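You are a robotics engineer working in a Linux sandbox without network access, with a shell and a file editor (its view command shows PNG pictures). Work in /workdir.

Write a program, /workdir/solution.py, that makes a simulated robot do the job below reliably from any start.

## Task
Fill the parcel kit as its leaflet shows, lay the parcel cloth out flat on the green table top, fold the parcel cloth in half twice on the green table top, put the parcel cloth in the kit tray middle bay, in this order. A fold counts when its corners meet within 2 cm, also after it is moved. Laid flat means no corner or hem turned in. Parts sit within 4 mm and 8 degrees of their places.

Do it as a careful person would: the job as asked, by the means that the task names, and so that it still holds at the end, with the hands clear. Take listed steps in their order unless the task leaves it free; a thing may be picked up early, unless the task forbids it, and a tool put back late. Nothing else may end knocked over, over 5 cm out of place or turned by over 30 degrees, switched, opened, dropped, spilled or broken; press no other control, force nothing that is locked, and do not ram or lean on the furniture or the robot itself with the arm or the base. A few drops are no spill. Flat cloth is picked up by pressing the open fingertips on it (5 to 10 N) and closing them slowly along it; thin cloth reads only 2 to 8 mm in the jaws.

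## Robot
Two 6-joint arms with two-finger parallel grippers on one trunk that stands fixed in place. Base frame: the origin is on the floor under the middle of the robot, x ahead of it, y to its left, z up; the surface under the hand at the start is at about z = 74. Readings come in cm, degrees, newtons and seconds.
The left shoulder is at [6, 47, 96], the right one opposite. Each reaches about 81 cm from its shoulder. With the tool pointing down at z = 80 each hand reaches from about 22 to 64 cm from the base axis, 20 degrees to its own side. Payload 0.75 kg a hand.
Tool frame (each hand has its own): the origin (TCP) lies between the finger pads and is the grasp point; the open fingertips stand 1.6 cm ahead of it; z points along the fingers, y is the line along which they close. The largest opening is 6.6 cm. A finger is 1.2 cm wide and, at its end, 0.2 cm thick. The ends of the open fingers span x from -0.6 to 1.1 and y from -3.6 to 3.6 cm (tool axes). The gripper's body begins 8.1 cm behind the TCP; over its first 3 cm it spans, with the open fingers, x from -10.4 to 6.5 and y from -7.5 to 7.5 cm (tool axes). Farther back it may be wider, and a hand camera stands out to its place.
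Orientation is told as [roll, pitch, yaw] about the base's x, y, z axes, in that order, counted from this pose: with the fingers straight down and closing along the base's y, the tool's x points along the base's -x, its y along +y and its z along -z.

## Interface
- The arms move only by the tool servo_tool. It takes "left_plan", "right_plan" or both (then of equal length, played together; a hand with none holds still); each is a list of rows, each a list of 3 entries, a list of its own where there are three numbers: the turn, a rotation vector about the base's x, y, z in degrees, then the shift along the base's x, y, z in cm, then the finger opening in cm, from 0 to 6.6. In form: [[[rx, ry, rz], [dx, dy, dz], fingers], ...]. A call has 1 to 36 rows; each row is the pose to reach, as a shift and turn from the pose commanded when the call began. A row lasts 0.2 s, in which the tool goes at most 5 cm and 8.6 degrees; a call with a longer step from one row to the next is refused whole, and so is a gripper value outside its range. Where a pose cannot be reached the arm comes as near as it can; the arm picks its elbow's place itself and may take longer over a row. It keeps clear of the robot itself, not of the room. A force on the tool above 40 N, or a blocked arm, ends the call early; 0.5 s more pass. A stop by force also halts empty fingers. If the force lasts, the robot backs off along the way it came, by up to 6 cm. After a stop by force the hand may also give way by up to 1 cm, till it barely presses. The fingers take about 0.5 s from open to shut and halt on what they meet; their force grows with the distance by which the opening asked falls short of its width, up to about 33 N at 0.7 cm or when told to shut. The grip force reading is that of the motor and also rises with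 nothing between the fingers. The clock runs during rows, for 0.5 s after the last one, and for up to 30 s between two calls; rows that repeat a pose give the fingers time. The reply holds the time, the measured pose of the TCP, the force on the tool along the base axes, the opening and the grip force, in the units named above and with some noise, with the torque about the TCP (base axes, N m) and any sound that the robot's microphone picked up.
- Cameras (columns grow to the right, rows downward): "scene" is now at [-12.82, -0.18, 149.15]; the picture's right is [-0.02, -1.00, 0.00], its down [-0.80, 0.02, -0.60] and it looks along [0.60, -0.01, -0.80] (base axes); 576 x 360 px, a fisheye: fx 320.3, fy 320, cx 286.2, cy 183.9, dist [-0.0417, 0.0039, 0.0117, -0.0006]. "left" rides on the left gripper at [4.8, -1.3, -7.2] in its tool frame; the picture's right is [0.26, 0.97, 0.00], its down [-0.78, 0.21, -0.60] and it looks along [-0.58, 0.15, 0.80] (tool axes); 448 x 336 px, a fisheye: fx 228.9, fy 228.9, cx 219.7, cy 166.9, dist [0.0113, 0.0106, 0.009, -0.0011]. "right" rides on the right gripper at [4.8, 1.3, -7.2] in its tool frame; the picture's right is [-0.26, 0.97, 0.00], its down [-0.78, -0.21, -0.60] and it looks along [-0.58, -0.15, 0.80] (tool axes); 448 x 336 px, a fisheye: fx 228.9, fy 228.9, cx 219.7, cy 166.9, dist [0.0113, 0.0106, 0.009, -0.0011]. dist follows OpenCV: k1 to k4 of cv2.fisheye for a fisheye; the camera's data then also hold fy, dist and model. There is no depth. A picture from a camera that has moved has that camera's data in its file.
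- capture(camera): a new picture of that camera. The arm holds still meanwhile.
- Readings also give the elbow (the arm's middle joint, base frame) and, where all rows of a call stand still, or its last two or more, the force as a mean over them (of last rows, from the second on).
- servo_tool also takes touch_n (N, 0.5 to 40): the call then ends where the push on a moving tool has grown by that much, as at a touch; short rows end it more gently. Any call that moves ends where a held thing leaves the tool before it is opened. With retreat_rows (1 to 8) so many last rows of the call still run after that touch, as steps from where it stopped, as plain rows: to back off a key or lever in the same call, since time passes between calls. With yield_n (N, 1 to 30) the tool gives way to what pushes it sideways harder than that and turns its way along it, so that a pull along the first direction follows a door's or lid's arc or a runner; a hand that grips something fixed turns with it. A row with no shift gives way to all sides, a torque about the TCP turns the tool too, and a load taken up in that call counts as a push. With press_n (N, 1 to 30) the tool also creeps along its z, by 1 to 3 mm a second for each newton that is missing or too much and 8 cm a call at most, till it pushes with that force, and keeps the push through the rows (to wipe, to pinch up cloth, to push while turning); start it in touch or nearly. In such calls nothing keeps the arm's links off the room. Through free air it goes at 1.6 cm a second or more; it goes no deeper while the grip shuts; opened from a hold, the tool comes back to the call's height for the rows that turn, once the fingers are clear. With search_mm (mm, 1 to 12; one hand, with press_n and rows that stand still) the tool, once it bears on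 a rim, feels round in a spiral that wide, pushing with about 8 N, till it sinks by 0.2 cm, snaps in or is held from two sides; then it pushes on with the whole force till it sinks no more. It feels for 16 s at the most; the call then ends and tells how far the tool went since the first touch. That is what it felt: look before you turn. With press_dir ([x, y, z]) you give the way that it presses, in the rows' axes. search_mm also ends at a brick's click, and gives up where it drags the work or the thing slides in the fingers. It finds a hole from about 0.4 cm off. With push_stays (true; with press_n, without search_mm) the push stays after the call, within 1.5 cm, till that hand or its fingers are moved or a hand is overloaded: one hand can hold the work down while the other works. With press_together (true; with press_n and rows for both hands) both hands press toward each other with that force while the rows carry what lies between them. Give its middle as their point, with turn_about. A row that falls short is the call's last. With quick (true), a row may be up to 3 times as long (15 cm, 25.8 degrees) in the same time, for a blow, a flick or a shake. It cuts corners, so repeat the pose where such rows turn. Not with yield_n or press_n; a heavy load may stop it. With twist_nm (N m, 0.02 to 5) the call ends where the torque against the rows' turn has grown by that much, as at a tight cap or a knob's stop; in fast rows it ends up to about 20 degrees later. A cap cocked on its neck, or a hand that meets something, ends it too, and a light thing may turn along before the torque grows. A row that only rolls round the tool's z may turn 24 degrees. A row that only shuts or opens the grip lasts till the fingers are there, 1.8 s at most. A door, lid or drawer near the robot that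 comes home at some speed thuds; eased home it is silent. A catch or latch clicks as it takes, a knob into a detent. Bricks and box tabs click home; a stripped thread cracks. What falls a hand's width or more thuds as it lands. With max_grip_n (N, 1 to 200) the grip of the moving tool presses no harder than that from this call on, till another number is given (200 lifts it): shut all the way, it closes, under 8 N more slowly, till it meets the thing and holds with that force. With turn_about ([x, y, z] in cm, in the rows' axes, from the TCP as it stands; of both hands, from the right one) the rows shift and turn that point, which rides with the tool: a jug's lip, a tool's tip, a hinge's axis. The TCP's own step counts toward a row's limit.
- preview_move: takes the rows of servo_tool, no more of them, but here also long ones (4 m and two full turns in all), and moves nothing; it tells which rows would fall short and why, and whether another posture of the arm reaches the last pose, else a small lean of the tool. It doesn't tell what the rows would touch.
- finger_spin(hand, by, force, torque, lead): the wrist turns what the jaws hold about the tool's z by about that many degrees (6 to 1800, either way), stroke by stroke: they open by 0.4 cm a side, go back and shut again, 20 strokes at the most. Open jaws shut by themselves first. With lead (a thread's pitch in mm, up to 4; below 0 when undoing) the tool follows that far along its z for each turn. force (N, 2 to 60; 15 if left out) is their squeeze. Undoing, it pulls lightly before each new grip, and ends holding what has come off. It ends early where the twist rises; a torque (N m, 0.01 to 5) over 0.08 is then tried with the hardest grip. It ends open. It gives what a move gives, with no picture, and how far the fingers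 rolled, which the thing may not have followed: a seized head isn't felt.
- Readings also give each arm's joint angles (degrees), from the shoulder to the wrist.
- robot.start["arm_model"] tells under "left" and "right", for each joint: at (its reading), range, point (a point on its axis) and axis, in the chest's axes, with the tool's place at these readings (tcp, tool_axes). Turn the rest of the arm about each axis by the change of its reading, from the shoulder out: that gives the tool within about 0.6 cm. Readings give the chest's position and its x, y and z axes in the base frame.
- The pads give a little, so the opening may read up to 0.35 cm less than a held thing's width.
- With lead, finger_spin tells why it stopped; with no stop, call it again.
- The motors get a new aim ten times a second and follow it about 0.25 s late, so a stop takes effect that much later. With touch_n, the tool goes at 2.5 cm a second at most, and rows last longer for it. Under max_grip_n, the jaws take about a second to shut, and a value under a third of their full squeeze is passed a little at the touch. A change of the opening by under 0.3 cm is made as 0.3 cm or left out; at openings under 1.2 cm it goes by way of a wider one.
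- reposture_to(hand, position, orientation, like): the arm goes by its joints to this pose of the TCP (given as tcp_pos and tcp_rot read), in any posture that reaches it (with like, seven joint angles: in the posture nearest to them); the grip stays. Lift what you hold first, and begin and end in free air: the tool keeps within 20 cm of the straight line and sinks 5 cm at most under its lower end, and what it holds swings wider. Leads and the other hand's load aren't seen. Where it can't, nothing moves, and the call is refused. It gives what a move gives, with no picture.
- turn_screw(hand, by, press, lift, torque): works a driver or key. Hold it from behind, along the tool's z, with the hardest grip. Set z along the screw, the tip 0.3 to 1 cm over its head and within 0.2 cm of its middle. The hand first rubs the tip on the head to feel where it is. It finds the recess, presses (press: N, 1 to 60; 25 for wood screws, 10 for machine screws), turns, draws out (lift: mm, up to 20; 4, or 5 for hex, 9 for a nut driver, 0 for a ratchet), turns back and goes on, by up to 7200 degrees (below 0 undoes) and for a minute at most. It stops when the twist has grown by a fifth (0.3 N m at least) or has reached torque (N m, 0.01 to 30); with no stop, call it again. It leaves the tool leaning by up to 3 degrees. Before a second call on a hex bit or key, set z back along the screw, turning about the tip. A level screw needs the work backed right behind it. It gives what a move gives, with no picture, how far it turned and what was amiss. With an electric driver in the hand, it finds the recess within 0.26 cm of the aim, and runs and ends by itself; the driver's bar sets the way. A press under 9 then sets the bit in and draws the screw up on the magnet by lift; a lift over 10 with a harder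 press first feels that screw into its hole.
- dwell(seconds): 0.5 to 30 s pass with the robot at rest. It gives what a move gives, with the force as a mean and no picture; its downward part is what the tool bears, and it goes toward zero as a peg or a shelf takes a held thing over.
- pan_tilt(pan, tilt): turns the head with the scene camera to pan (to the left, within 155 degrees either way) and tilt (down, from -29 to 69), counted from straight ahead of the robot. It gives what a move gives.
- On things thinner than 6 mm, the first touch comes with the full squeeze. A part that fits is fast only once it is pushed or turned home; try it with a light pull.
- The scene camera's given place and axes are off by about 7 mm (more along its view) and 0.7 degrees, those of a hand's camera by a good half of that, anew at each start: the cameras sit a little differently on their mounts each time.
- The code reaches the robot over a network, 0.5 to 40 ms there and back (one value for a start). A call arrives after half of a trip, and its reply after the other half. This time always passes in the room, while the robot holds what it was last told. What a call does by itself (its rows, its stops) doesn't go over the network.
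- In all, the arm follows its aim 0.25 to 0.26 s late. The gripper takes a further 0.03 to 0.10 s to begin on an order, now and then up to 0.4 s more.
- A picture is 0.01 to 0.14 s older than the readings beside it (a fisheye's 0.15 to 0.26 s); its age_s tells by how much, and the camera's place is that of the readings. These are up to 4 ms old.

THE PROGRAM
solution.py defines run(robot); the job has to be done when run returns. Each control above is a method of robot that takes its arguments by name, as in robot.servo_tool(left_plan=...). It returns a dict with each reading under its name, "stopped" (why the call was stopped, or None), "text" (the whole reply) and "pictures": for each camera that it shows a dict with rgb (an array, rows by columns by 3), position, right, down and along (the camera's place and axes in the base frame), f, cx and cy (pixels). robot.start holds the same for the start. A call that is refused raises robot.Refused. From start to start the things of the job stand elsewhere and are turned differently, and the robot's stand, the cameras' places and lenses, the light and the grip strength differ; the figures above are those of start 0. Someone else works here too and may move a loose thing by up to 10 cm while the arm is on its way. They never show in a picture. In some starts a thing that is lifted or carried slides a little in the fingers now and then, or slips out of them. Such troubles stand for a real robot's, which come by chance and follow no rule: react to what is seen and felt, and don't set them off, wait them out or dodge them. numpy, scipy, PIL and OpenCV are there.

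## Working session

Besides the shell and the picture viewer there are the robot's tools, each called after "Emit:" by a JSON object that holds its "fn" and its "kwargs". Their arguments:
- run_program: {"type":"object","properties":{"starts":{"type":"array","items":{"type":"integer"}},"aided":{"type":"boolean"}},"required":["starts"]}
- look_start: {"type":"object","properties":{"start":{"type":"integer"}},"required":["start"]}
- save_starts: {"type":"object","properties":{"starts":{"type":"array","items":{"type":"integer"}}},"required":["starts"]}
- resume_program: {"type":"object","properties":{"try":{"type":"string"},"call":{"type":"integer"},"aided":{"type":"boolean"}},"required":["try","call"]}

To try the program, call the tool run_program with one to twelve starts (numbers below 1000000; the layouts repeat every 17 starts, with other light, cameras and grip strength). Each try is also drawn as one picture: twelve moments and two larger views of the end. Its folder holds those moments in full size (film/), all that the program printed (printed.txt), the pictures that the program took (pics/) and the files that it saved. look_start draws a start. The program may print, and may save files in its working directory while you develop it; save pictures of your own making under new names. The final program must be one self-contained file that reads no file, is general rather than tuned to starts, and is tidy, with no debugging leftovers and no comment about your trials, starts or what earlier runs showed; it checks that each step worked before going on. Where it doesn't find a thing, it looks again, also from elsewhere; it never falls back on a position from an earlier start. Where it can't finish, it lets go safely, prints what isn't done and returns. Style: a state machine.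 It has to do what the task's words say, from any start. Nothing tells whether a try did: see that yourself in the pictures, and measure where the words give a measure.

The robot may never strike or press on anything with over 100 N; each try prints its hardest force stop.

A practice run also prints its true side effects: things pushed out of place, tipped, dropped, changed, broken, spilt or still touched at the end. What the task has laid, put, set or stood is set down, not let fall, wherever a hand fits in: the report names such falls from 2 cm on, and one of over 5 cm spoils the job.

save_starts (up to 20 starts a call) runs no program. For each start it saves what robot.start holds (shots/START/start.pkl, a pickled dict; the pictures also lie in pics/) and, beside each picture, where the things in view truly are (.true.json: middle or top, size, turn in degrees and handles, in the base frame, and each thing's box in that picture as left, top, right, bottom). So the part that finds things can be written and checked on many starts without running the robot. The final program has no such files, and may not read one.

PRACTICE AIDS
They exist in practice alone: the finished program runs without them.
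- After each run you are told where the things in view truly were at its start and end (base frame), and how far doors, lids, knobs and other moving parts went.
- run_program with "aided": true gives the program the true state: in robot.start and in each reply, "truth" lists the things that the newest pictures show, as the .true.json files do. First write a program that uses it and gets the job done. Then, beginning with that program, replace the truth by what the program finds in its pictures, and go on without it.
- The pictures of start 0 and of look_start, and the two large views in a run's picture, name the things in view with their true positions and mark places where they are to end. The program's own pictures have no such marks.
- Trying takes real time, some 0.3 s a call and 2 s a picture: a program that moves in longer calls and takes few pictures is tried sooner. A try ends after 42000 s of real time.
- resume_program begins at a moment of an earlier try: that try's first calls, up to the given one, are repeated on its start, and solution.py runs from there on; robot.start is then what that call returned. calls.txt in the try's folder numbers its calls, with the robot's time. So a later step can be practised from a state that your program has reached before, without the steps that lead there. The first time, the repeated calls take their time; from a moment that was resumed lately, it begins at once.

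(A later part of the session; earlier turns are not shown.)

```bash
cd /workdir && sed -n 102,160p src/h_cloth.py && cat src/e_outline.py src/z_job.py
```

```text
            if norm(line) > 17:
                found.append((value, a, b))
        return sorted(found, key=lambda entry: -entry[0])

    @staticmethod
    def corner_grab(corner):
        return Grab(corner.point + 2.3 * turn(2, corner.inward)[:, 0], corner.inward + 90, 4.2,
                    slack=30 if corner.score > 0.2 else 45)

    def lift_plan(self, corners):
        """The grabs that bring two corners up side by side, and to which side the cloth will trail from them."""
        left, right = self.rig.arms
        grabs = {arm: self.corner_grab(corner) for arm, corner in corners.items()}
        line, middle = grabs[left].point - grabs[right].point, (grabs[left].point + grabs[right].point) / 2
        body = sum(c.score * turn(2, c.inward)[:, 0] for c in corners.values()) + 0.02 * (self.outline.middle - middle)
        sense, swivel = np.sign(np.cross(body, line)[2]), wrap(90 - heading(line))
        shares = np.array([0, 0.33, 0.66, 1])
        centres = middle + shares[:, None] * (on_table((36, 3)) - middle) + (7 + 25 * shares[:, None]) * Z
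        for arm, side in ((left, 1), (right, -1)):
            spin = np.clip(wrap(90 - 90 * sense - 45 * side * sense - corners[arm].inward - swivel), -50, 50)
            grabs[arm].stops = [*(centres + side * 0.46 * turn(2, shares * swivel) @ line),
                                on_table((35 - 12 * sense, 4 + 18 * side), 1)]
            grabs[arm].spins = np.r_[shares, 1] * (swivel + spin)
        return grabs, sense

    def choose(self):
        """The best pair of corners that the hands can take: grabs, plan and side; None if there is none."""
        left, right = self.rig.arms
        pairs, ease, options = self.pairs(), {}, []
        for value, a, b in pairs:
            for corners in ({left: a, right: b}, {left: b, right: a}):
                for key in corners.items():
                    if key not in ease:
                        ease[key] = self.hands.ease(key[0], self.corner_grab(key[1]))
                if unit(corners[left].point - corners[right].point)[1] > -0.45 and value > 0.18 * pairs[0][0]:
                    options.append((sum(ease[key] for key in corners.items()) / 4 - np.log(value), corners))
        for cost, corners in sorted(options, key=lambda entry: entry[0])[:4]:
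            if np.isfinite(cost):
                grabs, sense = self.lift_plan(corners)
                effort, plan = self.hands.plan(grabs)
                log('pair', cost, effort, sense, [(a.name, c.point[:2], c.inward, c.score) for a, c in corners.items()])  # DBG
                if plan:
                    return grabs, plan, sense
        return None

    def hang(self, tips):
        """How far the cloth hangs down from the hand on whose side it is shorter."""
        view, lengths = self.picture(), []
        for tip, other in (tips, tips[::-1]):
            drops = np.arange(45, 15, -0.5)
            points = tip + np.arange(0, 5)[:, None, None] * unit(other - tip) - drops[:, None] * Z
            covered = (sample(view.covered(), view.pixel(points)) * view.sees(points)).mean(0) > 0.3
            lengths.append(drops[covered.argmax()] if covered.any() else SHORT - 2.3)
        log('hang', lengths)  # DBG
        return np.clip(min(lengths), 22, LONG - 1)

    def spread(self):
        """Lifts two corners, stretches the cloth between them and lays it down trailing."""
        rig, hands = self.rig, self.hands
# ---------------------------------------------------------------- seeing the cloth

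LONG, SHORT = 41.5, 29.1


class Corner:
    """A tip of the cloth's outline, the heading into the cloth there, and how like a free corner it is."""

    def __init__(self, point, inward, score):
        self.point, self.inward, self.score = on_table(point), inward, score


class Outline:
    """What some views show of the cloth on the table."""

    STEP = 0.2

    def __init__(self, views, front):
        chart = self.chart = Chart((front + 0.3, -48), (front + 58, 40), self.STEP)
        total, weights = 0, 1e-6
        for view in views:
            values, seen = chart.draw(view, view.covered(), TABLE + 0.15)
            weight = seen * (view.lens[0] / norm(on_table(chart.xy) - view.eye)) ** 2 * (4 - 3 * values)
            total, weights = total + weight * values, weights + weight
        self.values, self.seen = np.float32(total / weights), np.uint8(weights > 1e-3)
        self.mask = largest(cv2.morphologyEx(np.uint8(self.values > 0.5), cv2.MORPH_OPEN, np.ones((3, 3))), 3)
        self.area = self.mask.sum() * self.STEP ** 2
        if self.area < 25:
            raise Retry("the cloth is not in view")
        cells = cv2.findContours(np.uint8(self.mask), cv2.RETR_EXTERNAL, cv2.CHAIN_APPROX_NONE)[0][0][:, 0, ::-1]
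        rim = chart.place(np.vstack([cells, cells[:1]]))
        arcs = np.r_[0, np.cumsum(norm(np.diff(rim, axis=0)))]
        rim = np.stack([np.interp(np.arange(0, arcs[-1], self.STEP), arcs, column) for column in rim.T], -1)
        self.rim = sum(np.roll(rim, k, 0) for k in (-1, 0, 1)) / 3
        self.sure = self.at(cv2.erode(self.seen, np.ones((5, 5)), borderValue=0), self.rim) > 0
        self.middle = on_table(chart.xy[self.mask].mean(0))

    def at(self, image, points):
        return sample(image, self.chart.cell(points)[..., ::-1])

    def corners(self):
        """The tips of the outline, the likeliest corners first."""
        rim, count = self.rim, len(self.rim)
        sides, bows, straights, gaps = [], [], [], []
        for sense in (1, -1):
            arcs = rim[(np.arange(count)[:, None] + sense * np.arange(4, 50)) % count]
            side = unit(arcs[:, 12:17].mean(1) - arcs[:, :3].mean(1))
            across = side[:, ::-1] * (1, -1)
            offsets = np.abs(((arcs - arcs[:, :3].mean(1)[:, None]) * across[:, None]).sum(-1))
            sides.append(side)
            bows.append(offsets[:, :18].max(1))
            straights.append(np.cumprod(offsets < 0.3 + 0.015 * np.arange(46), 1).mean(1))
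            gaps.append(((rim - arcs[:, :3].mean(1)) * across).sum(-1))
        angles = np.degrees(np.arccos(np.clip((sides[0] * sides[1]).sum(-1), -1, 1)))
        inward = unit(sides[0] + sides[1])
        scores = (np.exp(-0.5 * ((angles - 88) / 16) ** 2) / (1 + (np.hypot(*bows) / 0.45) ** 2)
                  / (1 + (np.hypot(*gaps) / 0.35) ** 2) * (0.3 + 0.7 * np.sqrt(straights[0] * straights[1])))
        scores = np.maximum(scores * (0.12 + 0.88 * self.sure), 0.04 * (1 - angles / 160))
        scores *= self.at(np.uint8(self.mask), rim + 1.5 * inward) > 0
        corners = []
        while scores.max() > 0.005:
            k = scores.argmax()
            corners.append(Corner(rim[k] - 0.15 * inward[k], heading(inward[k]), scores[k]))
            scores[norm(rim - rim[k]) < 3] = 0
        return corners

    def border(self, a, b, shares, reach):
        """How far the border lies to the right of the line from a to b, at these shares of it; nan where unseen."""
        steps = np.linspace(-reach, reach, 81)
        points = (a + shares[:, None] * (b - a))[:, None] + steps[:, None] * np.cross(unit(b - a), Z)
        values = self.at(self.values, points)
        inside = np.minimum.accumulate(np.maximum.accumulate(values[:, ::-1], 1)[:, ::-1], 1)
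        known = (self.at(self.seen, points) > 0).all(1) & (inside[:, 0] > 0.9) & (inside[:, -1] < 0.1)
        return np.where(known, reach * (2 * inside.mean(1) - 1), np.nan)

    def quad(self):
        """The corners, anticlockwise, at which the outline's four straight sides meet."""
        corners = on_table(cv2.boxPoints(cv2.minAreaRect(np.float32(self.rim))))
        corners = corners[np.argsort(heading(corners - corners.mean(0)))]
        shares = np.linspace(0.12, 0.88, 30)
        for reach in (2.0, 0.8):
            lines = []
            for a, b in zip(corners, np.roll(corners, -1, 0)):
                ends = straight(shares, self.border(a, b, shares, reach))
                a, b = np.array([a, b]) + np.nan_to_num(ends)[:, None] * np.cross(unit(b - a), Z)
                lines.append(np.cross([*a[:2], 1], [*b[:2], 1]))
            meets = np.cross(np.roll(lines, 1, 0), lines)
            corners = on_table(meets[:, :2] / meets[:, 2:])
        return corners

    def fault(self, size, over, under, flat):
        """What keeps the outline from being a rectangle of this size, within these margins; None if nothing."""
        quad = self.quad()
        sides = norm(np.roll(quad, -1, 0) - quad)
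        misses = sides - np.tile(size if sides[0] > sides[1] else size[::-1], 2)
        polygon = np.float32(quad[:, :2])
        depths = np.array([cv2.pointPolygonTest(polygon, point, True) for point in self.rim[self.sure].tolist()])
        clear = norm(self.rim[self.sure][:, None] - polygon).min(1) > 4
        sharp = [corner.point for corner in self.corners() if corner.score > 0.06]
        tips = [min((norm(point - corner) for point in sharp), default=np.inf) for corner in quad]
        log('shape', sides, 'area', self.area / np.prod(size), 'depths', depths.min(), depths[clear].max(), 'tips', tips, 'sure', self.sure.mean())  # DBG
        if misses.max() > over or misses.min() < -under:
            return f"it measures {sides[::2].mean():.1f} by {sides[1::2].mean():.1f} cm"
        if max(-depths.min(), depths[clear].max()) > (1.3 if flat else 2.5):
            return "a side is not straight"
        if flat and max(tips) > 2.8:
            return "a corner is turned in"
        return None


def straight(shares, values):
    """The values at shares 0 and 1 of a straight line through the known values, outliers left aside."""
    known = np.isfinite(values)
    if known.sum() < 4:
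        return np.full(2, np.nan)
    factors, values = np.stack([1 - shares, shares], -1)[known], values[known]
    ends = np.full(2, np.median(values))
    for scale in (0.6, 0.3, 0.2, 0.2):
        weights = 1 / (1 + ((values - factors @ ends) / scale) ** 2)
        ends = np.linalg.solve(factors.T * weights @ factors + 0.02 * np.array([[1, -1], [-1, 1]]), factors.T @ (weights * values))
    return ends

# ---------------------------------------------------------------- the job

class Job:
    """The state machine. Each state gives the name of the next one."""

    PATIENCE = 14

    def __init__(self, robot):
        self.rig = Rig(robot)
        self.finder = Finder(self.rig)
        self.kit = Kit(self.rig, self.finder)
        self.cloth = Cloth(self.rig, self.finder)
        self.calibrated = False
        self.views = []

    @property
    def carrier(self):
        return next((arm for arm in self.rig.arms[::-1] if arm.load), None)

    @property
    def progress(self):
        return sum(slot.thing is not None for slot in self.kit.slots) + self.cloth.stage

    def wake(self):
        rig = self.rig
        rig.call("pan_tilt", pan=-3, tilt=52)
        rig.must({arm: arm.line(arm.tcp, pose(pos(arm.tcp) * (0, 1, 0) + (28, 0, 106), DOWN)) for arm in rig.arms})
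        rig.park(*rig.arms)
        return "calibrate"

    def calibrate(self):
        self.finder.overview()
        snap('scene', self.finder.scene)  # DBG
        self.views = self.finder.calibrate()
        self.calibrated = True
        return "survey"

    def survey(self):
        self.finder.look_around(self.views)
        for t in self.finder.parts: log(t.shape.name, t.T, dbg.truth(t) if t.T is not None else '')  # DBG
        self.views = []
        return "take"

    def take(self):
        return self.kit.take() if self.kit.slot else "inspect"

    def pass_on(self):
        self.kit.pass_block()
        return "seat"

    def set_down(self):
        self.kit.set_down(self.carrier)
        return "take"

    def seat(self):
        self.kit.seat()
        return "take"

    def inspect(self):
        return self.cloth.inspect()

    def spread(self):
        return self.cloth.spread()

    def fetch(self):
        return self.cloth.fetch()

    def fold(self):
        return self.cloth.fold()

    def stow(self):
        return self.cloth.stow()

    def check(self):
        return self.cloth.check()

    def regain(self):
        """Lays down whatever of the cloth the hands still hold."""
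        self.cloth.put_down()
        return "inspect"

    def recover(self):
        """Frees the hands, looks at everything anew, and goes back to the step that is due."""
        rig, finder, kit = self.rig, self.finder, self.kit
        for arm in rig.arms[::-1]:
            if arm.load and not holds(arm, arm.load.shape):
                if rig.other(arm).load is None:
                    arm.load.T = arm.tcp @ arm.held
                    finder.lose(arm.load)
                arm.load = None
        if rig.left.load and rig.right.load:
            kit.let_go(rig.left, OPEN, 8)
        for arm in rig.arms:
            if not arm.load and arm.grip < 1:
                rig.fingers({arm: OPEN})
            rig.rise(arm)
        if not self.calibrated:
            rig.park(*rig.arms)
            return "calibrate"
        if not self.carrier:
            kit.check_slot()
        rig.park(*rig.arms)
        tray = finder.tray.T
        finder.refresh(finder.overview())
        snap('recover', finder.scene)  # DBG
        if not self.carrier:
            finder.look_around([finder.scene], (False, True), finder.trace)
            return "take"
        moved = norm(pos(finder.tray.T) - pos(tray)) > 1
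        return "seat" if moved and self.carrier is rig.right and self.carrier.load.standing else "set down"

    def give_up(self):
        """Puts down what the hands hold, and tells what is left to do."""
        left = [f"the {slot.shape.name} is not in its place" for slot in self.kit.slots if not slot.thing]
        print("Not done:", "; ".join(left + list(Cloth.DUTIES[self.cloth.stage:])))
        for arm in self.rig.arms[::-1]:
            if arm.load:
                self.kit.abandon(arm)
        if not self.kit.slot:
            self.cloth.put_down()
        return "finish"

    def finish(self):
        for arm in self.rig.arms:
            self.rig.rise(arm)
        self.rig.park(*self.rig.arms)
        return "done"

    STATES = {"wake": wake, "calibrate": calibrate, "survey": survey, "take": take, "pass on": pass_on,
              "set down": set_down, "seat": seat, "recover": recover, "inspect": inspect, "spread": spread,
              "fetch": fetch, "fold": fold, "stow": stow, "check": check, "regain": regain,
              "give up": give_up, "finish": finish}

    def run(self, state="wake"):
        best, idle = self.progress, 0
        while state != "done":
            dbg.mark(self, state, globals())  # DBG
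            try:
                state = self.STATES[state](self)
            except Retry as problem:
                print(f"{state}: {problem}")
                log('RETRY', problem)  # DBG
                state = {"give up": "finish", "finish": "done"}.get(state, "recover" if self.kit.slot else "regain")
            best, idle = max(best, self.progress), 0 if self.progress > best else idle + 1
            if idle == self.PATIENCE and state not in ("finish", "done"):
                state = "give up"


def run(robot):
    if (again := dbg.resumed(robot, globals())): return again[0].run(again[1])  # DBG
    Job(robot).run()
```

```bash
cd /workdir && cat src/d_rig.py && cat dev/dbg.py dev/e5.py
```

```text
# ---------------------------------------------------------------- the robot in its room

class Thing:
    """Something on the table or in a hand; T is None while its place is not known."""

    def __init__(self, shape, T=None):
        self.shape, self.T, self.placed = shape, T, False
        self.handled = 0

    def distance(self, points):
        return self.shape.distance(apply(inv(self.T), points))

    @property
    def middle(self):
        return apply(self.T, self.shape.length / 2 * Z) if isinstance(self.shape, Part) else pos(self.T)

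    @property
    def top(self):
        return TABLE + (27 if self.shape is LEAFLET else 10)

    @property
    def standing(self):
        return self.T[2, 2] > 0.9


class Rig:
    """Moves the arms clear of what is known to stand about, and takes pictures."""

    def __init__(self, robot):
        self.robot = robot
        self.arms = self.left, self.right = [Arm(name, robot.start) for name in ("left", "right")]
        self.things = []
        self.calibration = self.reference = None

    def other(self, arm):
        return self.left if arm is self.right else self.right

    def call(self, name, **arguments):
        try:
            reply = getattr(self.robot, name)(**arguments)
        except self.robot.Refused as refusal:
            raise Retry(f"{name} was refused: {refusal}")
        dbg.STATE['n'] += 1; dbg.STATE['t'] = reply.get('time', dbg.STATE['t']); dbg.STATE['truth'] = reply.get('truth') or dbg.STATE.get('truth')  # DBG
        if name == 'servo_tool' and reply['text'].split('time:')[0].strip(): log('TEXT', reply.get('stopped'), reply['text'].split('time:')[0][:300])  # DBG
        if "left_tcp_pos" in reply:
            for arm in self.arms:
                arm.read(reply)
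                if reply.get("stopped"):
                    arm.resync()
        return reply

    # ------------------------------------------------------------ moving

    def follow(self, paths, free=True, **options):
        """Plays joint paths together; free says that nothing is meant to be touched."""
        count = max(len(path) for path in paths.values()) + 1
        paths = {arm: np.vstack([path] + [path[-1]] * (count - len(path))) for arm, path in paths.items()}
        plans = {arm: arm.commands(path) for arm, path in paths.items()}
        starts, done = {arm: arm.joints for arm in paths}, 0
        while done < count:
            rows = {arm: self.rows(arm, poses[done:done + 36]) for arm, poses in plans.items()}
            length = min(len(r) for r in rows.values())
            reply = self.call("servo_tool", **{arm.name + "_plan": r[:length] for arm, r in rows.items()}, **options)
            if reply["stopped"]:
                return reply["stopped"]
            for arm, r in rows.items():
                spin, shift, _ = r[length - 1]
                arm.command = pose(pos(arm.command) + shift, rot(spin) @ arm.command[:3, :3])
            done += length
            if any(norm(pos(arm.command) - pos(arm.fk(arm.q))) > 5 for arm in paths):
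                for arm in paths:
                    arm.resync()
                return "the arm fell short"
        for arm, path in paths.items():
            if free:
                arm.learn(path[-1] - (path[-4] if count > 3 else starts[arm]))
        return None

    @staticmethod
    def rows(arm, poses):
        """Servo rows to as many of these poses as one call can take."""
        rows, last = [], np.zeros(6)
        for T in poses:
            row = np.r_[rotvec(T[:3, :3] @ arm.command[:3, :3].T), pos(T) - pos(arm.command)]
            excess = max(norm(row[:3] - last[:3]) / 8.4, norm(row[3:] - last[3:]) / 4.9)
            if excess > 1 and rows:
                break
            last = row / max(excess, 1)
            rows.append([last[:3].tolist(), last[3:].tolist(), float(arm.grip)])
        return rows

    def must(self, paths, **options):
        stopped = self.follow(paths, **options)
        if stopped:
            raise Retry(f"a move was stopped: {stopped}")

    def slide(self, arm, *poses, step=3.0, **options):
        """Moves the tool straight through these poses."""
        self.must({arm: self.way(arm, poses, step)}, **options)

    @staticmethod
    def way(arm, poses, step):
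        path = np.vstack([arm.line(A, B, step) for A, B in zip([arm.tcp, *poses], poses)])
        if np.abs(np.diff(np.vstack([arm.joints, path]), axis=0)).max() > 40:
            raise Retry(f"the {arm.name} arm cannot go that way")
        return path

    def glide(self, stops, step=2.0, **options):
        """Moves the tools in step with each other, each straight through its list of poses."""
        stops = {arm: [arm.tcp, *poses] for arm, poses in stops.items()}
        legs = {arm: [(A, pos(B) - pos(A), rotvec(B[:3, :3] @ A[:3, :3].T)) for A, B in zip(poses, poses[1:])]
                for arm, poses in stops.items()}
        rows = np.max([[max(norm(shift) / step, norm(spin) / 6, 1e-3) for _, shift, spin in own]
                       for own in legs.values()], 0)
        ends = np.r_[0, np.cumsum(rows)]
        moments = np.interp(eased(ends[-1]) * ends[-1], ends, np.arange(len(ends)))
        paths = {}
        for arm, own in legs.items():
            index = np.minimum(moments.astype(int), len(own) - 1)
            poses = [pose(pos(own[k][0]) + s * own[k][1], rot(s * own[k][2]) @ own[k][0][:3, :3])
                     for k, s in zip(index, moments - index)]
            paths[arm] = arm.ik(np.array(poses))[0]
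            if np.abs(np.diff(np.vstack([arm.joints, paths[arm]]), axis=0)).max() > 40:
                raise Retry(f"the {arm.name} arm cannot go that way")
        self.must(paths, **options)

    def settle(self, arm, T, point=(0, 0, 0), within=0.06):
        """Corrects the last bit, until this point of the tool is over its place at T."""
        for _ in range(4):
            miss = apply(arm.tcp, point) - apply(T, point)
            log('settle', miss) if VERBOSE else 0  # DBG
            if norm(miss * (1, 1, 0.3)) < within:
                return
            self.must({arm: arm.ik(T)[0][None]})

    def fingers(self, openings, force=200, step=OPEN):
        """Opens or shuts the fingers by so many cm a row; tells whether nothing stopped them."""
        for attempt in range(3):
            count = int(np.ceil(max(abs(opening - arm.width) for arm, opening in openings.items()) / step))
            plans = {}
            for arm, opening in openings.items():
                arm.grip = float(np.clip(opening, 0, OPEN))
                widths = np.r_[np.linspace(min(arm.width, OPEN), arm.grip, count + 1)[1:], arm.grip].clip(0)
                plans[arm.name + "_plan"] = [[[0, 0, 0], [0, 0, 0], width] for width in widths.tolist()]
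            if not self.call("servo_tool", max_grip_n=force, **plans)["stopped"]:
                return attempt == 0
        raise Retry("the fingers keep being stopped")

    # ------------------------------------------------------------ keeping clear

    def clearance(self, arm, poses, opening=None, ignore=(), alone=False, loaded=False):
        """For each tool pose, the arm's least distance from the things, the stand and the other arm."""
        centres, radii = arm.balls(poses, max(arm.width, arm.grip) if opening is None else opening)
        allowance = 2.0 * (radii == 0)
        if loaded and arm.load:
            skin = arm.load.shape.skin
            centres = np.concatenate([centres, apply(poses @ arm.held, skin)], -2)
            radii, allowance = (np.r_[values, np.zeros(len(skin))] for values in (radii, allowance))
        above = (centres[..., 2] - radii - TABLE + allowance).min(-1)
        gaps = box_distance(centres - np.mean(STAND, 0), (STAND[1] - STAND[0]) / 2)
        carried = [a.load for a in self.arms]
        for thing in self.things:
            if thing.T is not None and thing not in ignore and thing not in carried:
                near = centres[..., 2] - radii < thing.top + 4
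                gaps[near] = np.minimum(gaps[near], thing.distance(centres[near]))
        least = np.minimum((gaps - radii).min(-1), above)
        other = self.other(arm)
        if not alone and norm(pos(other.tcp) - pos(other.park)) > 8:
            least = np.minimum(least, apart((centres, radii), other.balls(other.tcp, other.width)))
        return least

    def effort(self, arm, poses, starts, opening, ignore):
        """What it costs to bring the tool from starts to poses; infinite where it cannot."""
        (q, margin), (q_start, margin_start) = arm.ik(poses), arm.ik(starts)
        margin = np.minimum(margin, margin_start)
        able = (margin > 1) & (np.abs(q - q_start).max(-1) < 60)
        gaps = np.full(len(poses), np.inf)
        for share in (0,) if starts is poses else (0, 0.25, 1):
            if able.any():
                ways = shifted(poses[able], share * (pos(starts) - pos(poses))[able])
                gaps[able] = np.minimum(gaps[able], self.clearance(arm, ways, opening, ignore, alone=True))
                able &= gaps > 0.05
        return np.where(able, 1.2 * np.maximum(0, 1.8 - gaps) ** 2 + np.maximum(0, 1 - margin / 10)
                        + np.abs(q[:, 5] - arm.joints[5]) / 250, np.inf)

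    def route(self, arm, goal, ignore=()):
        """A joint path to the goal that keeps clear of everything."""
        here, end = arm.tcp, arm.ik(goal)[0]
        ends = self.clearance(arm, np.array([here, goal]), ignore=ignore, loaded=True)

        def ways():
            yield arm.sweep(arm.joints, end)
            middles = [None] + [arm.ik(pose(arm.shoulder + turn(2, yaw) @ (out, 0, up), tool(yaw)))[0]
                                for out, up in ((28, 8), (22, 14)) for yaw in
                                heading(pos(np.array([here, goal])) - arm.shoulder)]
            for middle, height in itertools.product(middles, (89, 94, 99, 104, 110)):
                A, B = (shifted(T, max(0, height - T[2, 3]) * Z) for T in (here, goal))
                stops, margins = arm.ik(np.array([A, B]))
                if margins.min() > -2:
                    stops = stops if middle is None else [stops[0], middle, stops[1]]
                    yield np.vstack([arm.line(here, A)] * int(A[2, 3] > here[2, 3])
                                    + [arm.sweep(a, b) for a, b in zip(stops, stops[1:])]
                                    + [arm.line(B, goal)] * int(B[2, 3] > goal[2, 3]))

        best = (-np.inf, None)
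        for path in ways():
            fine = np.vstack([path, (path + np.vstack([arm.joints, path[:-1]])) / 2])
            poses = arm.fk(fine)
            wanted = np.minimum(3.0, np.min([gap + 0.12 * norm(pos(poses) - pos(T))
                                             for gap, T in zip(ends, (here, goal))], 0))
            spare = (self.clearance(arm, poses, ignore=ignore, loaded=True) - wanted).min()
            if spare > -0.3:
                return path
            best = max(best, (spare, path), key=lambda entry: entry[0])
        log('route: tight', best[0], ends, here, goal)  # DBG
        if best[0] < -1.5:
            raise Retry(f"no free way for the {arm.name} arm")
        return best[1]

    def go(self, arm, goal, ignore=()):
        self.must({arm: self.route(arm, goal, ignore)})

    def go_all(self, goals):
        """Moves the arms to their goals, together where their ways keep apart."""
        if len(goals) == 2:
            try:
                paths = {arm: self.route(arm, goal) for arm, goal in goals.items()}
            except Retry:
                paths = None
            if paths:
                rows = np.arange(max(map(len, paths.values())))
                balls = [arm.balls(arm.fk(path[np.minimum(rows, len(path) - 1)]), OPEN) for arm, path in paths.items()]
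                if apart(*balls).min() > 3:
                    return self.must(paths)
        for arm in sorted(goals, key=lambda a: -self.clearance(a, goals[a][None])[0]):
            self.go(arm, goals[arm])

    def rise(self, arm):
        """Lifts the tool out from among the things."""
        T = arm.tcp
        if T[2, 3] < 88:
            way = unit(Z - T[:3, 2]) * (90 - T[2, 3])
            self.follow({arm: self.way(arm, [shifted(T, way)], 2.0)})

    def park(self, *arms):
        self.go_all({arm: arm.park for arm in arms if norm(pos(arm.tcp) - pos(arm.park)) > 3})

    # ------------------------------------------------------------ looking

    def picture(self, arm=None):
        """A view from this arm's camera, or from the head."""
        name = arm.name if arm else "scene"
        picture = self.call("capture", camera=name)["pictures"][name]
        if arm:
            view = View(picture, arm.tcp @ arm.mount, self.reference)
            view.arm, view.q = arm, arm.q
            view.hide_fingers(arm.tcp, arm.width)
            if arm.width > OPEN - 0.2:
                arm.sight = copy.copy(view)
                view.hidden = view.hidden.copy()
        else:
            self.calibration = self.calibration or Calibration(self.arms, camera_pose(picture))
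            view = View(picture, self.calibration.scene, self.reference)
            self.reference = view.reference
        for seen in self.arms:
            if seen is not arm:
                centres, radii = seen.balls(seen.tcp, seen.width)
                view.hide_balls(centres, np.maximum(radii, 0.5))
        return view

    def viewpoint(self, arm, target, distance, yaws=range(-165, 181, 15), pitches=(15, 0, 30, -15, -30, -45),
                  rolls=(0,), points=None):
        """A tool pose from which the camera has the target, and most of the points, in the free part of its picture."""
        angles = mesh(yaws, pitches, rolls)
        R = tool(*angles.T)
        poses = pose(target - R @ (distance * unit(np.array([-0.25, 0, 1])) + pos(arm.mount)), R)
        q, margin = arm.ik(poses)
        cost = (np.abs(q - arm.joints).max(1) / 90 + np.abs(angles[:, 1] - pitches[0]) / 30
                + 100 * (margin < 3) + 100 * (self.clearance(arm, poses, loaded=True) < 3))
        for k in np.flatnonzero(cost < 100) if points is not None else ():
            arm.sight.frame = poses[k] @ arm.mount
            cost[k] += 20 * (1 - arm.sight.sees(points).mean())
        return poses[cost.argmin()] if cost.min() < 100 else None


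def apart(one, two):
    """The least gap between two sets of balls."""
    (a, ra), (b, rb) = one, two
    square = (a * a).sum(-1)[..., None] + (b * b).sum(-1)[..., None, :] - 2 * a @ np.swapaxes(b, -1, -2)
    return (np.sqrt(np.maximum(square, 0)) - ra[:, None] - rb).min((-1, -2))


import numpy as np, pickle, cv2, time, os
from PIL import Image
np.set_printoptions(suppress=True,linewidth=220,precision=2)
QUIET=[False]; ECHO=[False]; STATE={'t':0,'n':0}
def fmt(a):
    if isinstance(a,np.ndarray) and a.shape==(4,4):
        return 'P(%.2f %.2f %.2f|x %.1f|z %.3f %.3f %.3f)'%(*a[:3,3],np.degrees(np.arctan2(a[1,0],a[0,0])),*a[:3,2])
    if isinstance(a,(float,np.floating)): return '%.2f'%a
    if isinstance(a,(list,tuple)): return '('+' '.join(fmt(x) for x in a)+')'
    return str(a)
def log(*a):
    s='[%d %.0f] '%(STATE['n'],STATE['t'])+' '.join(fmt(x) for x in a)
    if ECHO[0]: print(s)
    elif not QUIET[0]:
        with open('log.txt','a') as f: f.write(s+'\n')
def keep(name,obj):
    if ECHO[0] or QUIET[0]: return
    os.makedirs('keep',exist_ok=True)
    pickle.dump(obj,open('keep/%s.pkl'%name,'wb'))
def overlay(view,items=(),z=1):
    im=view.rgb.copy(); im[view.hidden>0]=im[view.hidden>0]//2+np.uint8([0,0,50])
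    im=cv2.resize(im,None,fx=z,fy=z,interpolation=cv2.INTER_CUBIC)
    for k,it in enumerate(items):
        P=it[0].edges(it[1],view.eye)[0] if isinstance(it,tuple) else np.reshape(it,(-1,3))
        for u in (view.pixel(P)+.5)*z-.5: cv2.circle(im,(int(round(u[0])),int(round(u[1]))),1 if isinstance(it,tuple) else 2,[(0,255,255),(255,255,0),(255,0,255)][k%3],-1)
    return im
def snap(name,view,items=()):
    if ECHO[0] or QUIET[0]: return
    os.makedirs('dbg',exist_ok=True)
    im=view if isinstance(view,np.ndarray) else overlay(view,items,2)
    Image.fromarray(im).save('dbg/%04d_%s.jpg'%(STATE['n'],name.replace(' ','_')),quality=90)
def truth(thing):
    """the true entry nearest to a thing's supposed middle, as text"""
    try:
        T=thing.T;m=thing.middle if hasattr(thing.shape,'length') else T[:3,3]-T[:3,2]*thing.shape.half[2]
        t=min((t for t in STATE['truth'] if t['name']==thing.shape.name),key=lambda t:np.linalg.norm(t['centre']-m))
        return 'mine-true %s true %s yaw %s tilt %s'%((m-t['centre']).round(2),t['centre'],t.get('yaw'),t.get('tilt'))
    except Exception as e: return ''
def _shared(G): return {k:v for k,v in G.items() if k in ('TRAY','BLACK','PINK','REEL','BOTTLE','CANDLE','WAX','SEAL','LEAFLET')}
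def checkpoint(job,state,G):
    if ECHO[0] or QUIET[0]: return
    ids={id(v):k for k,v in _shared(G).items()};ids[id(job.rig.robot)]='robot'
    class P(pickle.Pickler):
        def persistent_id(s,o):
            if isinstance(o,type) and G.get(o.__name__) is o: return 'class '+o.__name__
            return ids.get(id(o))
        def reducer_override(s,o):
            if type(o).__name__=='View': return (object.__new__,(type(o),),dict(o.__dict__,maps=None))
            return NotImplemented
    os.makedirs('keep',exist_ok=True)
    P(open('keep/ck%04d.pkl'%STATE['n'],'wb'),2).dump((job,state,dict(STATE)))
def restore(path,robot,G):
    class U(pickle.Unpickler):
        def persistent_load(s,k): return robot if k=='robot' else G[k[6:]] if k.startswith('class ') else G[k]
    job,state,st=U(open(path,'rb')).load();STATE.update(st)
    return job,state
def resumed(robot,G):
    """(job,state) if this run is a resume; dev/resume.json maps 'time' of the moment to a checkpoint"""
    import glob,json
    if robot.start.get('time',0)<1: return None
    best=None
    for d in open('/workdir/dev/resume.txt').read().split():
        for l in open(f'/workdir/runs/{d}/log.txt'):
            if ' CHECKPOINT ' in l:
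                w=l.split();k=w.index('CHECKPOINT');miss=abs(float(w[k+2])-robot.start['left_tcp_pos'][0])+abs(float(w[k+3])-robot.start['right_tcp_pos'][1])+abs(float(w[k+4])-robot.start['time'])/20
                if best is None or miss<=best[0]: best=(miss,f'/workdir/runs/{d}/keep/ck%04d.pkl'%int(w[k+1]))
    job,state=restore(best[1],robot,G);log('resumed',best)
    return job,state
def mark(job,state,G):
    log('STATE',state,'CHECKPOINT',STATE['n'],job.rig.left.fk(job.rig.left.q)[0,3],job.rig.right.fk(job.rig.right.q)[1,3],float(STATE['t']))
    checkpoint(job,state,G)
# ---- cloth
V={}; BIAS=[np.eye(4)]
def tc():
    return next((t for t in STATE.get('truth') or [] if t['name']=='parcel cloth'),None)
def own():
    t=tc(); return None if not t or 'own_corners' not in t else np.array(t['own_corners'])@BIAS[0][:3,:3].T+BIAS[0][:3,3]
def view(c,v,name='v'):
    if ECHO[0] or QUIET[0]: return
    name+='-'+(v.arm.name if v.arm else 'scene'); snap(name,v.rgb)
    if V.get('keep'): keep('view%04d_%s'%(STATE['n'],name),dict(rgb=v.rgb,lens=v.lens,frame=v.frame,hidden=v.hidden,reference=v.reference,arm=v.arm and v.arm.name,truth=STATE.get('truth') or [],tcps=[b.tcp for b in c.rig.arms],bias=BIAS[0],tray=c.finder.tray.T,leaflet=c.finder.leaflet.T))
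def status(name):
    C=own()
    if C is not None:
        D=np.linalg.norm(C[:,None,:2]-C[:,:2],axis=-1)
        log('TRUE',name,C.round(1).tolist(),'open',tc()['lies_open'],'top',tc()['top_z'],'d01 %.1f d32 %.1f d03 %.1f d12 %.1f max %.1f'%(D[0,1],D[3,2],D[0,3],D[1,2],D.max()))
def shots(c,name):
    if not V.get('shots'): return
    for a in [a for a in c.rig.arms if a.tcp[0,3]>18 and abs(a.tcp[1,3])<56][:2]+[None]*(name!='pinched'): view(c,c.rig.picture(a),name)
    status(name); log('widths',[a.width for a in c.rig.arms],[a.tcp[:3,3] for a in c.rig.arms])
def crease(c,across):
    C=own()
    if C is None: return ''
    out=[]
    for a,b in (c.rig.arms,c.rig.arms[::-1]):
        p,q=[x.tcp[:3,:3]@(.25,0,1.6)+x.tcp[:3,3] for x in (a,b)]; d=(C-p)@across; near=np.linalg.norm(C-p,axis=1)<np.linalg.norm(C-q,axis=1)
        out.append(d[near].round(2).tolist())
    return 'true offsets %s'%out
def outline(c,vs):
    status('look')
    if ECHO[0] or QUIET[0]: return
    o=c.outline; m=o.middle; H=27; st=H/195; g=np.arange(H,-H,-st)[:390]; P=np.stack(np.meshgrid(g+m[0],g+m[1],[74.15],indexing='ij'),-1)[:,:,0]; acc=0;w=0
    for v in vs:
        k=v.sees(P)*(1/np.linalg.norm(P-v.eye,axis=-1))**8; u=v.pixel(P).astype(np.float32); acc=acc+k[...,None]*cv2.remap(v.rgb,u[...,0],u[...,1],cv2.INTER_LINEAR); w=w+k
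    im=np.ascontiguousarray(np.uint8(acc/(w[...,None]+1e-40))); U=lambda p:(int(round((m[1]+H-p[1])/st)),int(round((m[0]+H-p[0])/st)))
    for p,s in zip(o.rim,o.sure): cv2.circle(im,U(p),0,(0,0,255) if s else (255,0,255))
    for k,p in enumerate(own() if own() is not None else []): cv2.circle(im,U(p),2,(255,0,0),-1); cv2.putText(im,str(k),U(p-(2,0,0)),0,.4,(255,0,0),1)
    for k in o.corners()[:6]:
        a=np.radians(k.inward); cv2.line(im,U(k.point),U(k.point+2.3*np.array([np.cos(a),np.sin(a),0])),(0,255,255),1); cv2.putText(im,'%d'%(100*k.score),U(k.point+(1,0,0)),0,.45,(255,255,0),1)
    cv2.putText(im,'%.0f %.0f'%tuple(m[:2]),(300,385),0,.45,(255,255,255),1); snap('top',im)
# dev driver: whole job, with variants, error capture and a real-time cap
import os, time, traceback
def bias(job):
    A, B = [], []
    for t in job.finder.parts:
        c = [np.array(u['centre']) for u in dbg.STATE.get('truth') or [] if u['name'] == t.shape.name]
        if t.T is not None and c:
            c = min(c, key=lambda p: norm(p - t.middle))
            if norm(c - t.middle) < 2.5: A.append(c[:2]); B.append(t.middle[:2])
    if len(A) > 3:
        A, B = np.array(A), np.array(B); a, b = A - A.mean(0), B - B.mean(0)
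        ang = np.degrees(np.arctan2((a[:, 0] * b[:, 1] - a[:, 1] * b[:, 0]).sum(), (a * b).sum()))
        R = turn(2, ang); dbg.BIAS[0] = pose(np.r_[B.mean(0), 0] - R @ np.r_[A.mean(0), 0], R); log('BIAS', len(A), ang, B.mean(0) - A.mean(0))
def run(robot):
    if (again := dbg.resumed(robot, globals())): job, state = again
    else: job, state = Job(robot), 'wake'
    s = int(os.getcwd().split('start')[-1]); t0 = time.time()
    dbg.V.update(shots=1, keep=1, D=4)
    if s % 3 == 1: dbg.V.update(stow=(5.5, 3.4, 3.4, 1), slant=0.7)
    if s % 6 == 3: dbg.V.update(stow=(6.4, 2.4, 6.0, 0), slant=0.05)
    def wrap_state(name, f):
        def g(job):
            if time.time() - t0 > 60 * 115 and name not in ('finish', 'stow', 'check'):
                log('TIME UP'); dbg.status('end'); return 'done'
            try:
                n = f(job)
                if name == 'survey': bias(job)
                return n
            except Retry: raise
            except Exception as e:
                log('EXCEPTION', traceback.format_exc()); raise Retry('EXCEPTION ' + repr(e)[:80])
        return g
    Job.STATES = {k: wrap_state(k, f) for k, f in Job.STATES.items()}
    Job.PATIENCE = 11
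    job.run(state)
    if job.kit.slot and job.calibrated and time.time() - t0 < 60 * 90:
        log('KIT SKIPPED'); print('kit skipped')
        for slot in job.kit.slots: slot.thing = slot.thing or True
        job.run('inspect')
    log('REAL MIN', (time.time() - t0) / 60)
```

```bash
cd /workdir && cat src/a_base.py
```

```text
"""Fills the parcel kit, then lays out, folds and stows the parcel cloth.

The job is a state machine (see Job.STATES). Lengths are cm, angles degrees,
poses 4 x 4 matrices in the base frame.
"""
import copy
import itertools
import sys; sys.path.insert(0, '/workdir/dev'); import dbg; from dbg import log, snap, keep  # DBG

import cv2
import numpy as np
from scipy.optimize import least_squares

TABLE = 74.0
X, Y, Z = np.eye(3)
DOWN = np.diag([-1.0, 1.0, -1.0])
OPEN = 6.6
TIP = 1.6
PAD = np.array([0.25, 0.0, TIP])
VERBOSE = False  # DBG


class Retry(Exception):
    """A step did not work; its state may be entered again."""


# ---------------------------------------------------------------- geometry

def rot(vector):
    return cv2.Rodrigues(np.radians(np.asarray(vector, float)))[0]


def rotvec(R):
    axis = np.array([R[2, 1] - R[1, 2], R[0, 2] - R[2, 0], R[1, 0] - R[0, 1]]) / 2
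    sine, cosine = np.linalg.norm(axis), (np.trace(R) - 1) / 2
    if sine < 1e-6 and cosine < 0:
        return np.degrees(cv2.Rodrigues(np.ascontiguousarray(R))[0].ravel())
    return axis / max(sine, 1e-12) * np.degrees(np.arctan2(sine, cosine))


def turn(axis, angle):
    """Rotation matrices about base axis 0, 1 or 2, for an angle or an array of angles."""
    a = np.radians(angle)
    i, j = (axis + 1) % 3, (axis + 2) % 3
    R = np.zeros(np.shape(a) + (3, 3))
    R[..., axis, axis] = 1
    R[..., i, i] = R[..., j, j] = np.cos(a)
    R[..., j, i] = np.sin(a)
    R[..., i, j] = -np.sin(a)
    return R


def pose(p=(0, 0, 0), R=np.eye(3)):
    p = np.asarray(p, float)
    T = np.zeros(np.broadcast_shapes(p.shape[:-1], R.shape[:-2]) + (4, 4))
    T[..., :3, :3], T[..., :3, 3], T[..., 3, 3] = R, p, 1
    return T


def inv(T):
    return np.linalg.inv(T)


def pos(T):
    return T[..., :3, 3]


def apply(T, points):
    return np.asarray(points) @ np.swapaxes(T[..., :3, :3], -1, -2) + (
        pos(T) if T.ndim == 2 else pos(T)[..., None, :])


def shifted(T, by):
    return pose(pos(T) + by, T[..., :3, :3])


def norm(v):
    return np.linalg.norm(v, axis=-1)


def unit(v):
    return v / (norm(v)[..., None] + 1e-12)


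def heading(v):
    return np.degrees(np.arctan2(v[..., 1], v[..., 0]))


def wrap(angle, period=360):
    return (angle + period / 2) % period - period / 2


def on_table(xy, height=0.0):
    xy = np.asarray(xy, float)[..., :2]
    return np.concatenate([xy, np.broadcast_to(TABLE + height, xy.shape[:-1])[..., None]], -1)


def tool(yaw, pitch=0.0, roll=0.0):
    """Tool orientation; a positive pitch raises the hand camera's side."""
    return turn(2, yaw) @ turn(1, pitch) @ turn(0, roll) @ DOWN


def swing(a, b):
    """The shortest rotation that takes direction a to direction b."""
    axis = np.cross(a, b)
    return rot(unit(axis) * np.degrees(np.arctan2(norm(axis), a @ b)))


def mesh(*axes):
    return np.stack(np.meshgrid(*axes, indexing="ij"), -1).reshape(-1, len(axes))


def around(centre, radius, step):
    span = np.arange(-round(radius / step), round(radius / step) + 1) * step
    offsets = mesh(span, span)
    return np.asarray(centre)[:2] + offsets[norm(offsets) <= radius + 1e-6]


# ---------------------------------------------------------------- one arm

def finger_points(opening, depths):
    """Corners and mid-sides of both wedge-shaped fingers at these tool z."""
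    points = []
    for z in depths:
        back = TIP - z
        low, high = max(-0.6 - 0.33 * back, -3.0), min(1.1 + 0.35 * back, 3.5)
        thick = min(0.2 + 0.42 * back, 3.8)
        points.append(mesh(np.linspace(low, high, 3 + int(back / 2)), opening / 2 + np.array([0, thick]), [z]))
    one = np.vstack(points)
    return one, one * [1, -1, 1]


def lowest_tip(poses, opening=0.0):
    return apply(poses, mesh((-0.6, 1.1), (-opening / 2, opening / 2), [TIP]))[..., 2].min(-1)


def backed(poses, distance):
    return poses @ pose(-distance * Z)


class Arm:
    """Kinematics, shape, calibration and servo state of one arm."""

    BODY = np.array([[x, y, -9.2, 2.4] for x in (-1.3, 1.3) for y in (-5.6, -2.8, 0, 2.8, 5.6)]
                    + [[-8.6, 0, -11.3, 3.0], [-5.0, 0, -12.0, 1.8], [5.2, 0, -7.9, 2.0]]
                    + [[0, 0, z, 4.0] for z in (-13.5, -17.0, -20.5)])

    def __init__(self, name, start):
        model = start["arm_model"][name]
        points, at = np.array(model["point"]), np.array(model["at"])
        self.name = name
        self.sign = np.sign(model["axis"][0][2])
        self.shoulder = points[1] + start["chest position"]
        upper = points[3] - points[1]
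        self.lengths = norm(np.array([upper, points[5] - points[3], model["tcp"] - points[5]]))
        outward = upper @ turn(2, self.sign * at[0])[:, 0]
        self.crank = np.degrees(np.arctan2(outward, upper[2])) - at[1]
        self.low, self.high = np.array(model["range"])[[0, 1, 3, 4, 5, 6]].T + [[6], [-6]]
        self.low[[0, 2, 3, 4]], self.high[[0, 2, 3]] = (-100, 21, -110, 14), (110, 160, 110)
        self.offsets = np.zeros(6)
        self.read(start)
        mount = inv(self.fk(self.q)) @ camera_pose(start["pictures"][name])
        self.mount = pose((4.83, 1.28 * np.sign(mount[1, 3]), -7.25), mount[:3, :3])
        self.command = pose(np.array(start[name + "_tcp_pos"]) + 0.9 * Z, DOWN)
        self.grip = OPEN
        self.load = self.held = self.taken = self.sight = None
        self.leads = np.zeros(6)
        # Per joint: friction's dead band, sag per N m of weight, and what else it trails by just here.
        self.trail = np.array([[0.23, 0.43, 0.43, 0.14, 0.11, 0.38], [0, 0.14, 0.15, 0.9, 0.9, 0], [0] * 6])
        self.doubt = np.diag(np.r_[[0.3] * 6, 0.25 * self.trail[0], [0, 0.04, 0.04, 0.4, 0.4, 0.4], [0.1] * 6] ** 2)
        self.park = pose([24, 58 * np.sign(self.shoulder[1]), 106], tool(20 * np.sign(self.shoulder[1])))

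    def read(self, reply):
        roll, pitch, yaw = reply[self.name + "_tcp_rot"]
        self.q = self.ik(pose(reply[self.name + "_tcp_pos"], tool(yaw, pitch, roll)))[0]
        self.width = reply[self.name + "_gripper_width"]
        self.force = np.array(reply[self.name + "_contact_force"])

    @property
    def joints(self):
        return self.q + self.offsets

    @property
    def tcp(self):
        return self.fk(self.joints)

    def chain(self, q):
        """Elbow, wrist and tool pose."""
        yaw = turn(2, self.sign * q[..., 0])
        elbow = self.shoulder + self.lengths[0] * (yaw @ turn(1, q[..., 1] + self.crank))[..., 2]
        forearm = yaw @ turn(1, q[..., 1] + q[..., 2])
        wrist = elbow + self.lengths[1] * forearm[..., 2]
        R = forearm @ turn(2, self.sign * q[..., 3]) @ turn(1, q[..., 4]) @ turn(2, self.sign * q[..., 5])
        return elbow, wrist, pose(wrist + self.lengths[2] * R[..., 2], R)

    def fk(self, q):
        return self.chain(q)[2]

    def ik(self, T):
        """Joint angles, and how many degrees they keep from their limits (below 0: out of reach)."""
        upper, fore, hand = self.lengths
        wrist = pos(T) - hand * T[..., :3, 2] - self.shoulder
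        cosine = (norm(wrist) ** 2 - upper ** 2 - fore ** 2) / (2 * upper * fore)
        bend = np.arccos(np.clip(cosine, -1, 1))
        lean = (np.arctan2(norm(wrist[..., :2]), wrist[..., 2])
                - np.arctan2(fore * np.sin(bend), upper + fore * np.cos(bend)))
        yaw, lean, bend = heading(wrist), np.degrees(lean), np.degrees(bend)
        M = np.swapaxes(turn(2, yaw) @ turn(1, lean + bend), -1, -2) @ T[..., :3, :3]
        q = np.stack([self.sign * yaw, lean - self.crank, bend + self.crank,
                      self.sign * heading(M[..., :, 2]),
                      np.degrees(np.arccos(np.clip(M[..., 2, 2], -1, 1))),
                      self.sign * np.degrees(np.arctan2(M[..., 2, 1], -M[..., 2, 0]))], -1)
        return q, np.minimum(q - self.low, self.high - q).min(-1)

    def balls(self, T, opening):
        """Centres and radii of balls that cover the arm with its tool at T."""
        fingers = np.vstack(finger_points(opening, (TIP, 0.7, -0.3, -1.5, -3.0, -4.5, -6.0)))
        elbow, wrist, _ = self.chain(self.ik(T)[0])
        share = np.linspace(0, 1, 7)[:, None]
        links = [a[..., None, :] * (1 - share) + b[..., None, :] * share
                 for a, b in ((wrist, elbow), (elbow, (elbow + self.shoulder) / 2))]
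        centres = np.concatenate([apply(T, np.vstack([fingers, self.BODY[:, :3]]))] + links, -2)
        return centres, np.r_[np.zeros(len(fingers)), self.BODY[:, 3], [4.0] * 14]

    def hand(self, T):
        """The balls that cover the open hand alone."""
        centres, radii = self.balls(T, OPEN)
        return centres[:-14], radii[:-14]

    def line(self, A, B, step=3.0):
        """Joint angles along the straight way from A to B, with gentle ends."""
        spin = rotvec(B[:3, :3] @ A[:3, :3].T)
        shares = eased(max(norm(pos(B) - pos(A)) / step, norm(spin) / min(6.5, 4 * step)))
        return self.ik(np.array([pose(pos(A) + s * (pos(B) - pos(A)), rot(s * spin) @ A[:3, :3]) for s in shares]))[0]

    def sweep(self, a, b):
        """Joint angles along the straight way from joint angles a to b."""
        T = self.fk(np.linspace(a, b, 13))
        spins = [norm(rotvec(R)) for R in T[1:, :3, :3] @ T[:-1, :3, :3].swapaxes(1, 2)]
        rows = 12 * max(norm(np.diff(pos(T), axis=0)).max() / 3.8, max(spins) / 6.5)
        return a + eased(rows)[:, None] * (b - a)

    def weight(self, q):
        """The torque of the arm's weight on each joint."""
        elbow, wrist, T = self.chain(q)
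        yaw = turn(2, self.sign * q[..., 0])
        forearm = yaw @ turn(1, q[..., 1] + q[..., 2])
        masses = (((self.shoulder + elbow) / 2, 0.8), ((elbow + wrist) / 2, 0.73), (wrist, 0.12),
                  (apply(T, [[-0.5, 0, -11]])[..., 0, :], 0.75))
        joints = ((yaw[..., 1], self.shoulder, 0), (yaw[..., 1], elbow, 1), (self.sign * forearm[..., 2], wrist, 3),
                  ((forearm @ turn(2, self.sign * q[..., 3]))[..., 1], wrist, 3), (self.sign * T[..., :3, 2], wrist, 3))
        torques = [sum(-0.0981 * mass * np.cross(axis, centre - point)[..., 2] for centre, mass in masses[first:])
                   for axis, point, first in joints]
        return np.stack([0 * torques[0]] + torques, -1)

    def pressing(self, q, force):
        """The joint angles to aim at so that the tool, held up at q, presses straight down."""
        levers = np.degrees(self.fk(q + 0.01 * np.eye(6))[:, 2, 3] - self.fk(q)[2, 3])
        return q - force * levers * self.trail[1]

    def commands(self, path):
        """The poses to command for a path, leading each joint by what it trails."""
        moves = np.diff(np.vstack([self.joints, path]), axis=0)
        leads = np.sign(moves) * (np.abs(moves) > 0.012)
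        for k in range(1, len(path)):
            if not moves[k].any():
                leads[k] = leads[k - 1]
        if np.abs(moves).sum(0).max() < 1:
            leads *= np.where(leads * self.leads < 0, 0.65, 1)
        self.leads = leads[-1]
        share = np.exp(-np.abs(moves).sum(0).max() / 40)
        kept = np.r_[np.ones(18), [share] * 6]
        self.trail[2] *= share
        self.doubt = self.doubt * np.outer(kept, kept) + (1 - share ** 2) * np.diag(
            np.r_[np.zeros(6), 0.15 * self.trail[0], np.zeros(6), [0.11] * 6] ** 2)
        band, sag, rest = self.trail
        return self.fk(path - self.offsets + leads * band - sag * self.weight(path) - rest)

    def learn(self, moved):
        """Updates the supposed command and the trailing from where a free move came to rest."""
        q = self.ik(self.command)[0]
        slopes = [(self.ik(nudged(self.command, 0.01 * e))[0] - q) / 0.01 for e in np.eye(6)]
        factors = np.array([-np.sign(self.leads), self.weight(self.joints), np.ones(6)])
        H = np.hstack([np.array(slopes).T] + [np.diag(f) for f in factors])
        noise = np.diag(np.where((self.leads * moved > 0.03) & (np.abs(self.leads) == 1), 0.05, 1.5 * self.trail[0]) ** 2)
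        miss = self.q - q - (factors * self.trail).sum(0)
        spread = H @ self.doubt @ H.T + noise
        log('learn', self.name, miss, 'band', self.trail[0], 'sag', self.trail[1], 'F', self.force) if VERBOSE else 0  # DBG
        if miss @ inv(spread) @ miss > 60:
            log('learn: outlier', self.name, miss)  # DBG
            self.command = self.fk(q + miss)
            self.distrust()
            return
        gain = self.doubt @ H.T @ inv(spread)
        self.command = nudged(self.command, gain[:6] @ miss)
        self.trail += (gain[6:] @ miss).reshape(3, 6)
        self.trail[0] = np.clip(self.trail[0], 0.02, 1.0)
        self.doubt += np.diag([1e-5] * 6 + [1e-4] * 6 + [0] * 6 + [3e-4] * 6) - gain @ H @ self.doubt

    def resync(self):
        """After a stop the command is only known to be near the reading."""
        self.command = self.fk(self.q - self.trail[1] * self.weight(self.joints))
        self.distrust()

    def distrust(self):
        self.doubt[:6], self.doubt[:, :6] = 0, 0
        self.doubt[:6, :6] = np.diag([1.5] * 3 + [0.8] * 3) ** 2


def nudged(T, by):
    return pose(pos(T) + by[3:], T[:3, :3] @ rot(by[:3]))


def eased(rows):
    """Shares of a way that takes so many rows at full speed, slower at both ends."""
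    steps = np.r_[0.45, np.ones(int(np.ceil(max(rows - 1.2, 0)))), 0.55, 0.2]
    return np.cumsum(steps) / steps.sum()


def camera_pose(picture):
    u, _, v = np.linalg.svd(np.array([picture["right"], picture["down"], picture["along"]], float).T)
    return pose(picture["position"], u @ v)
```

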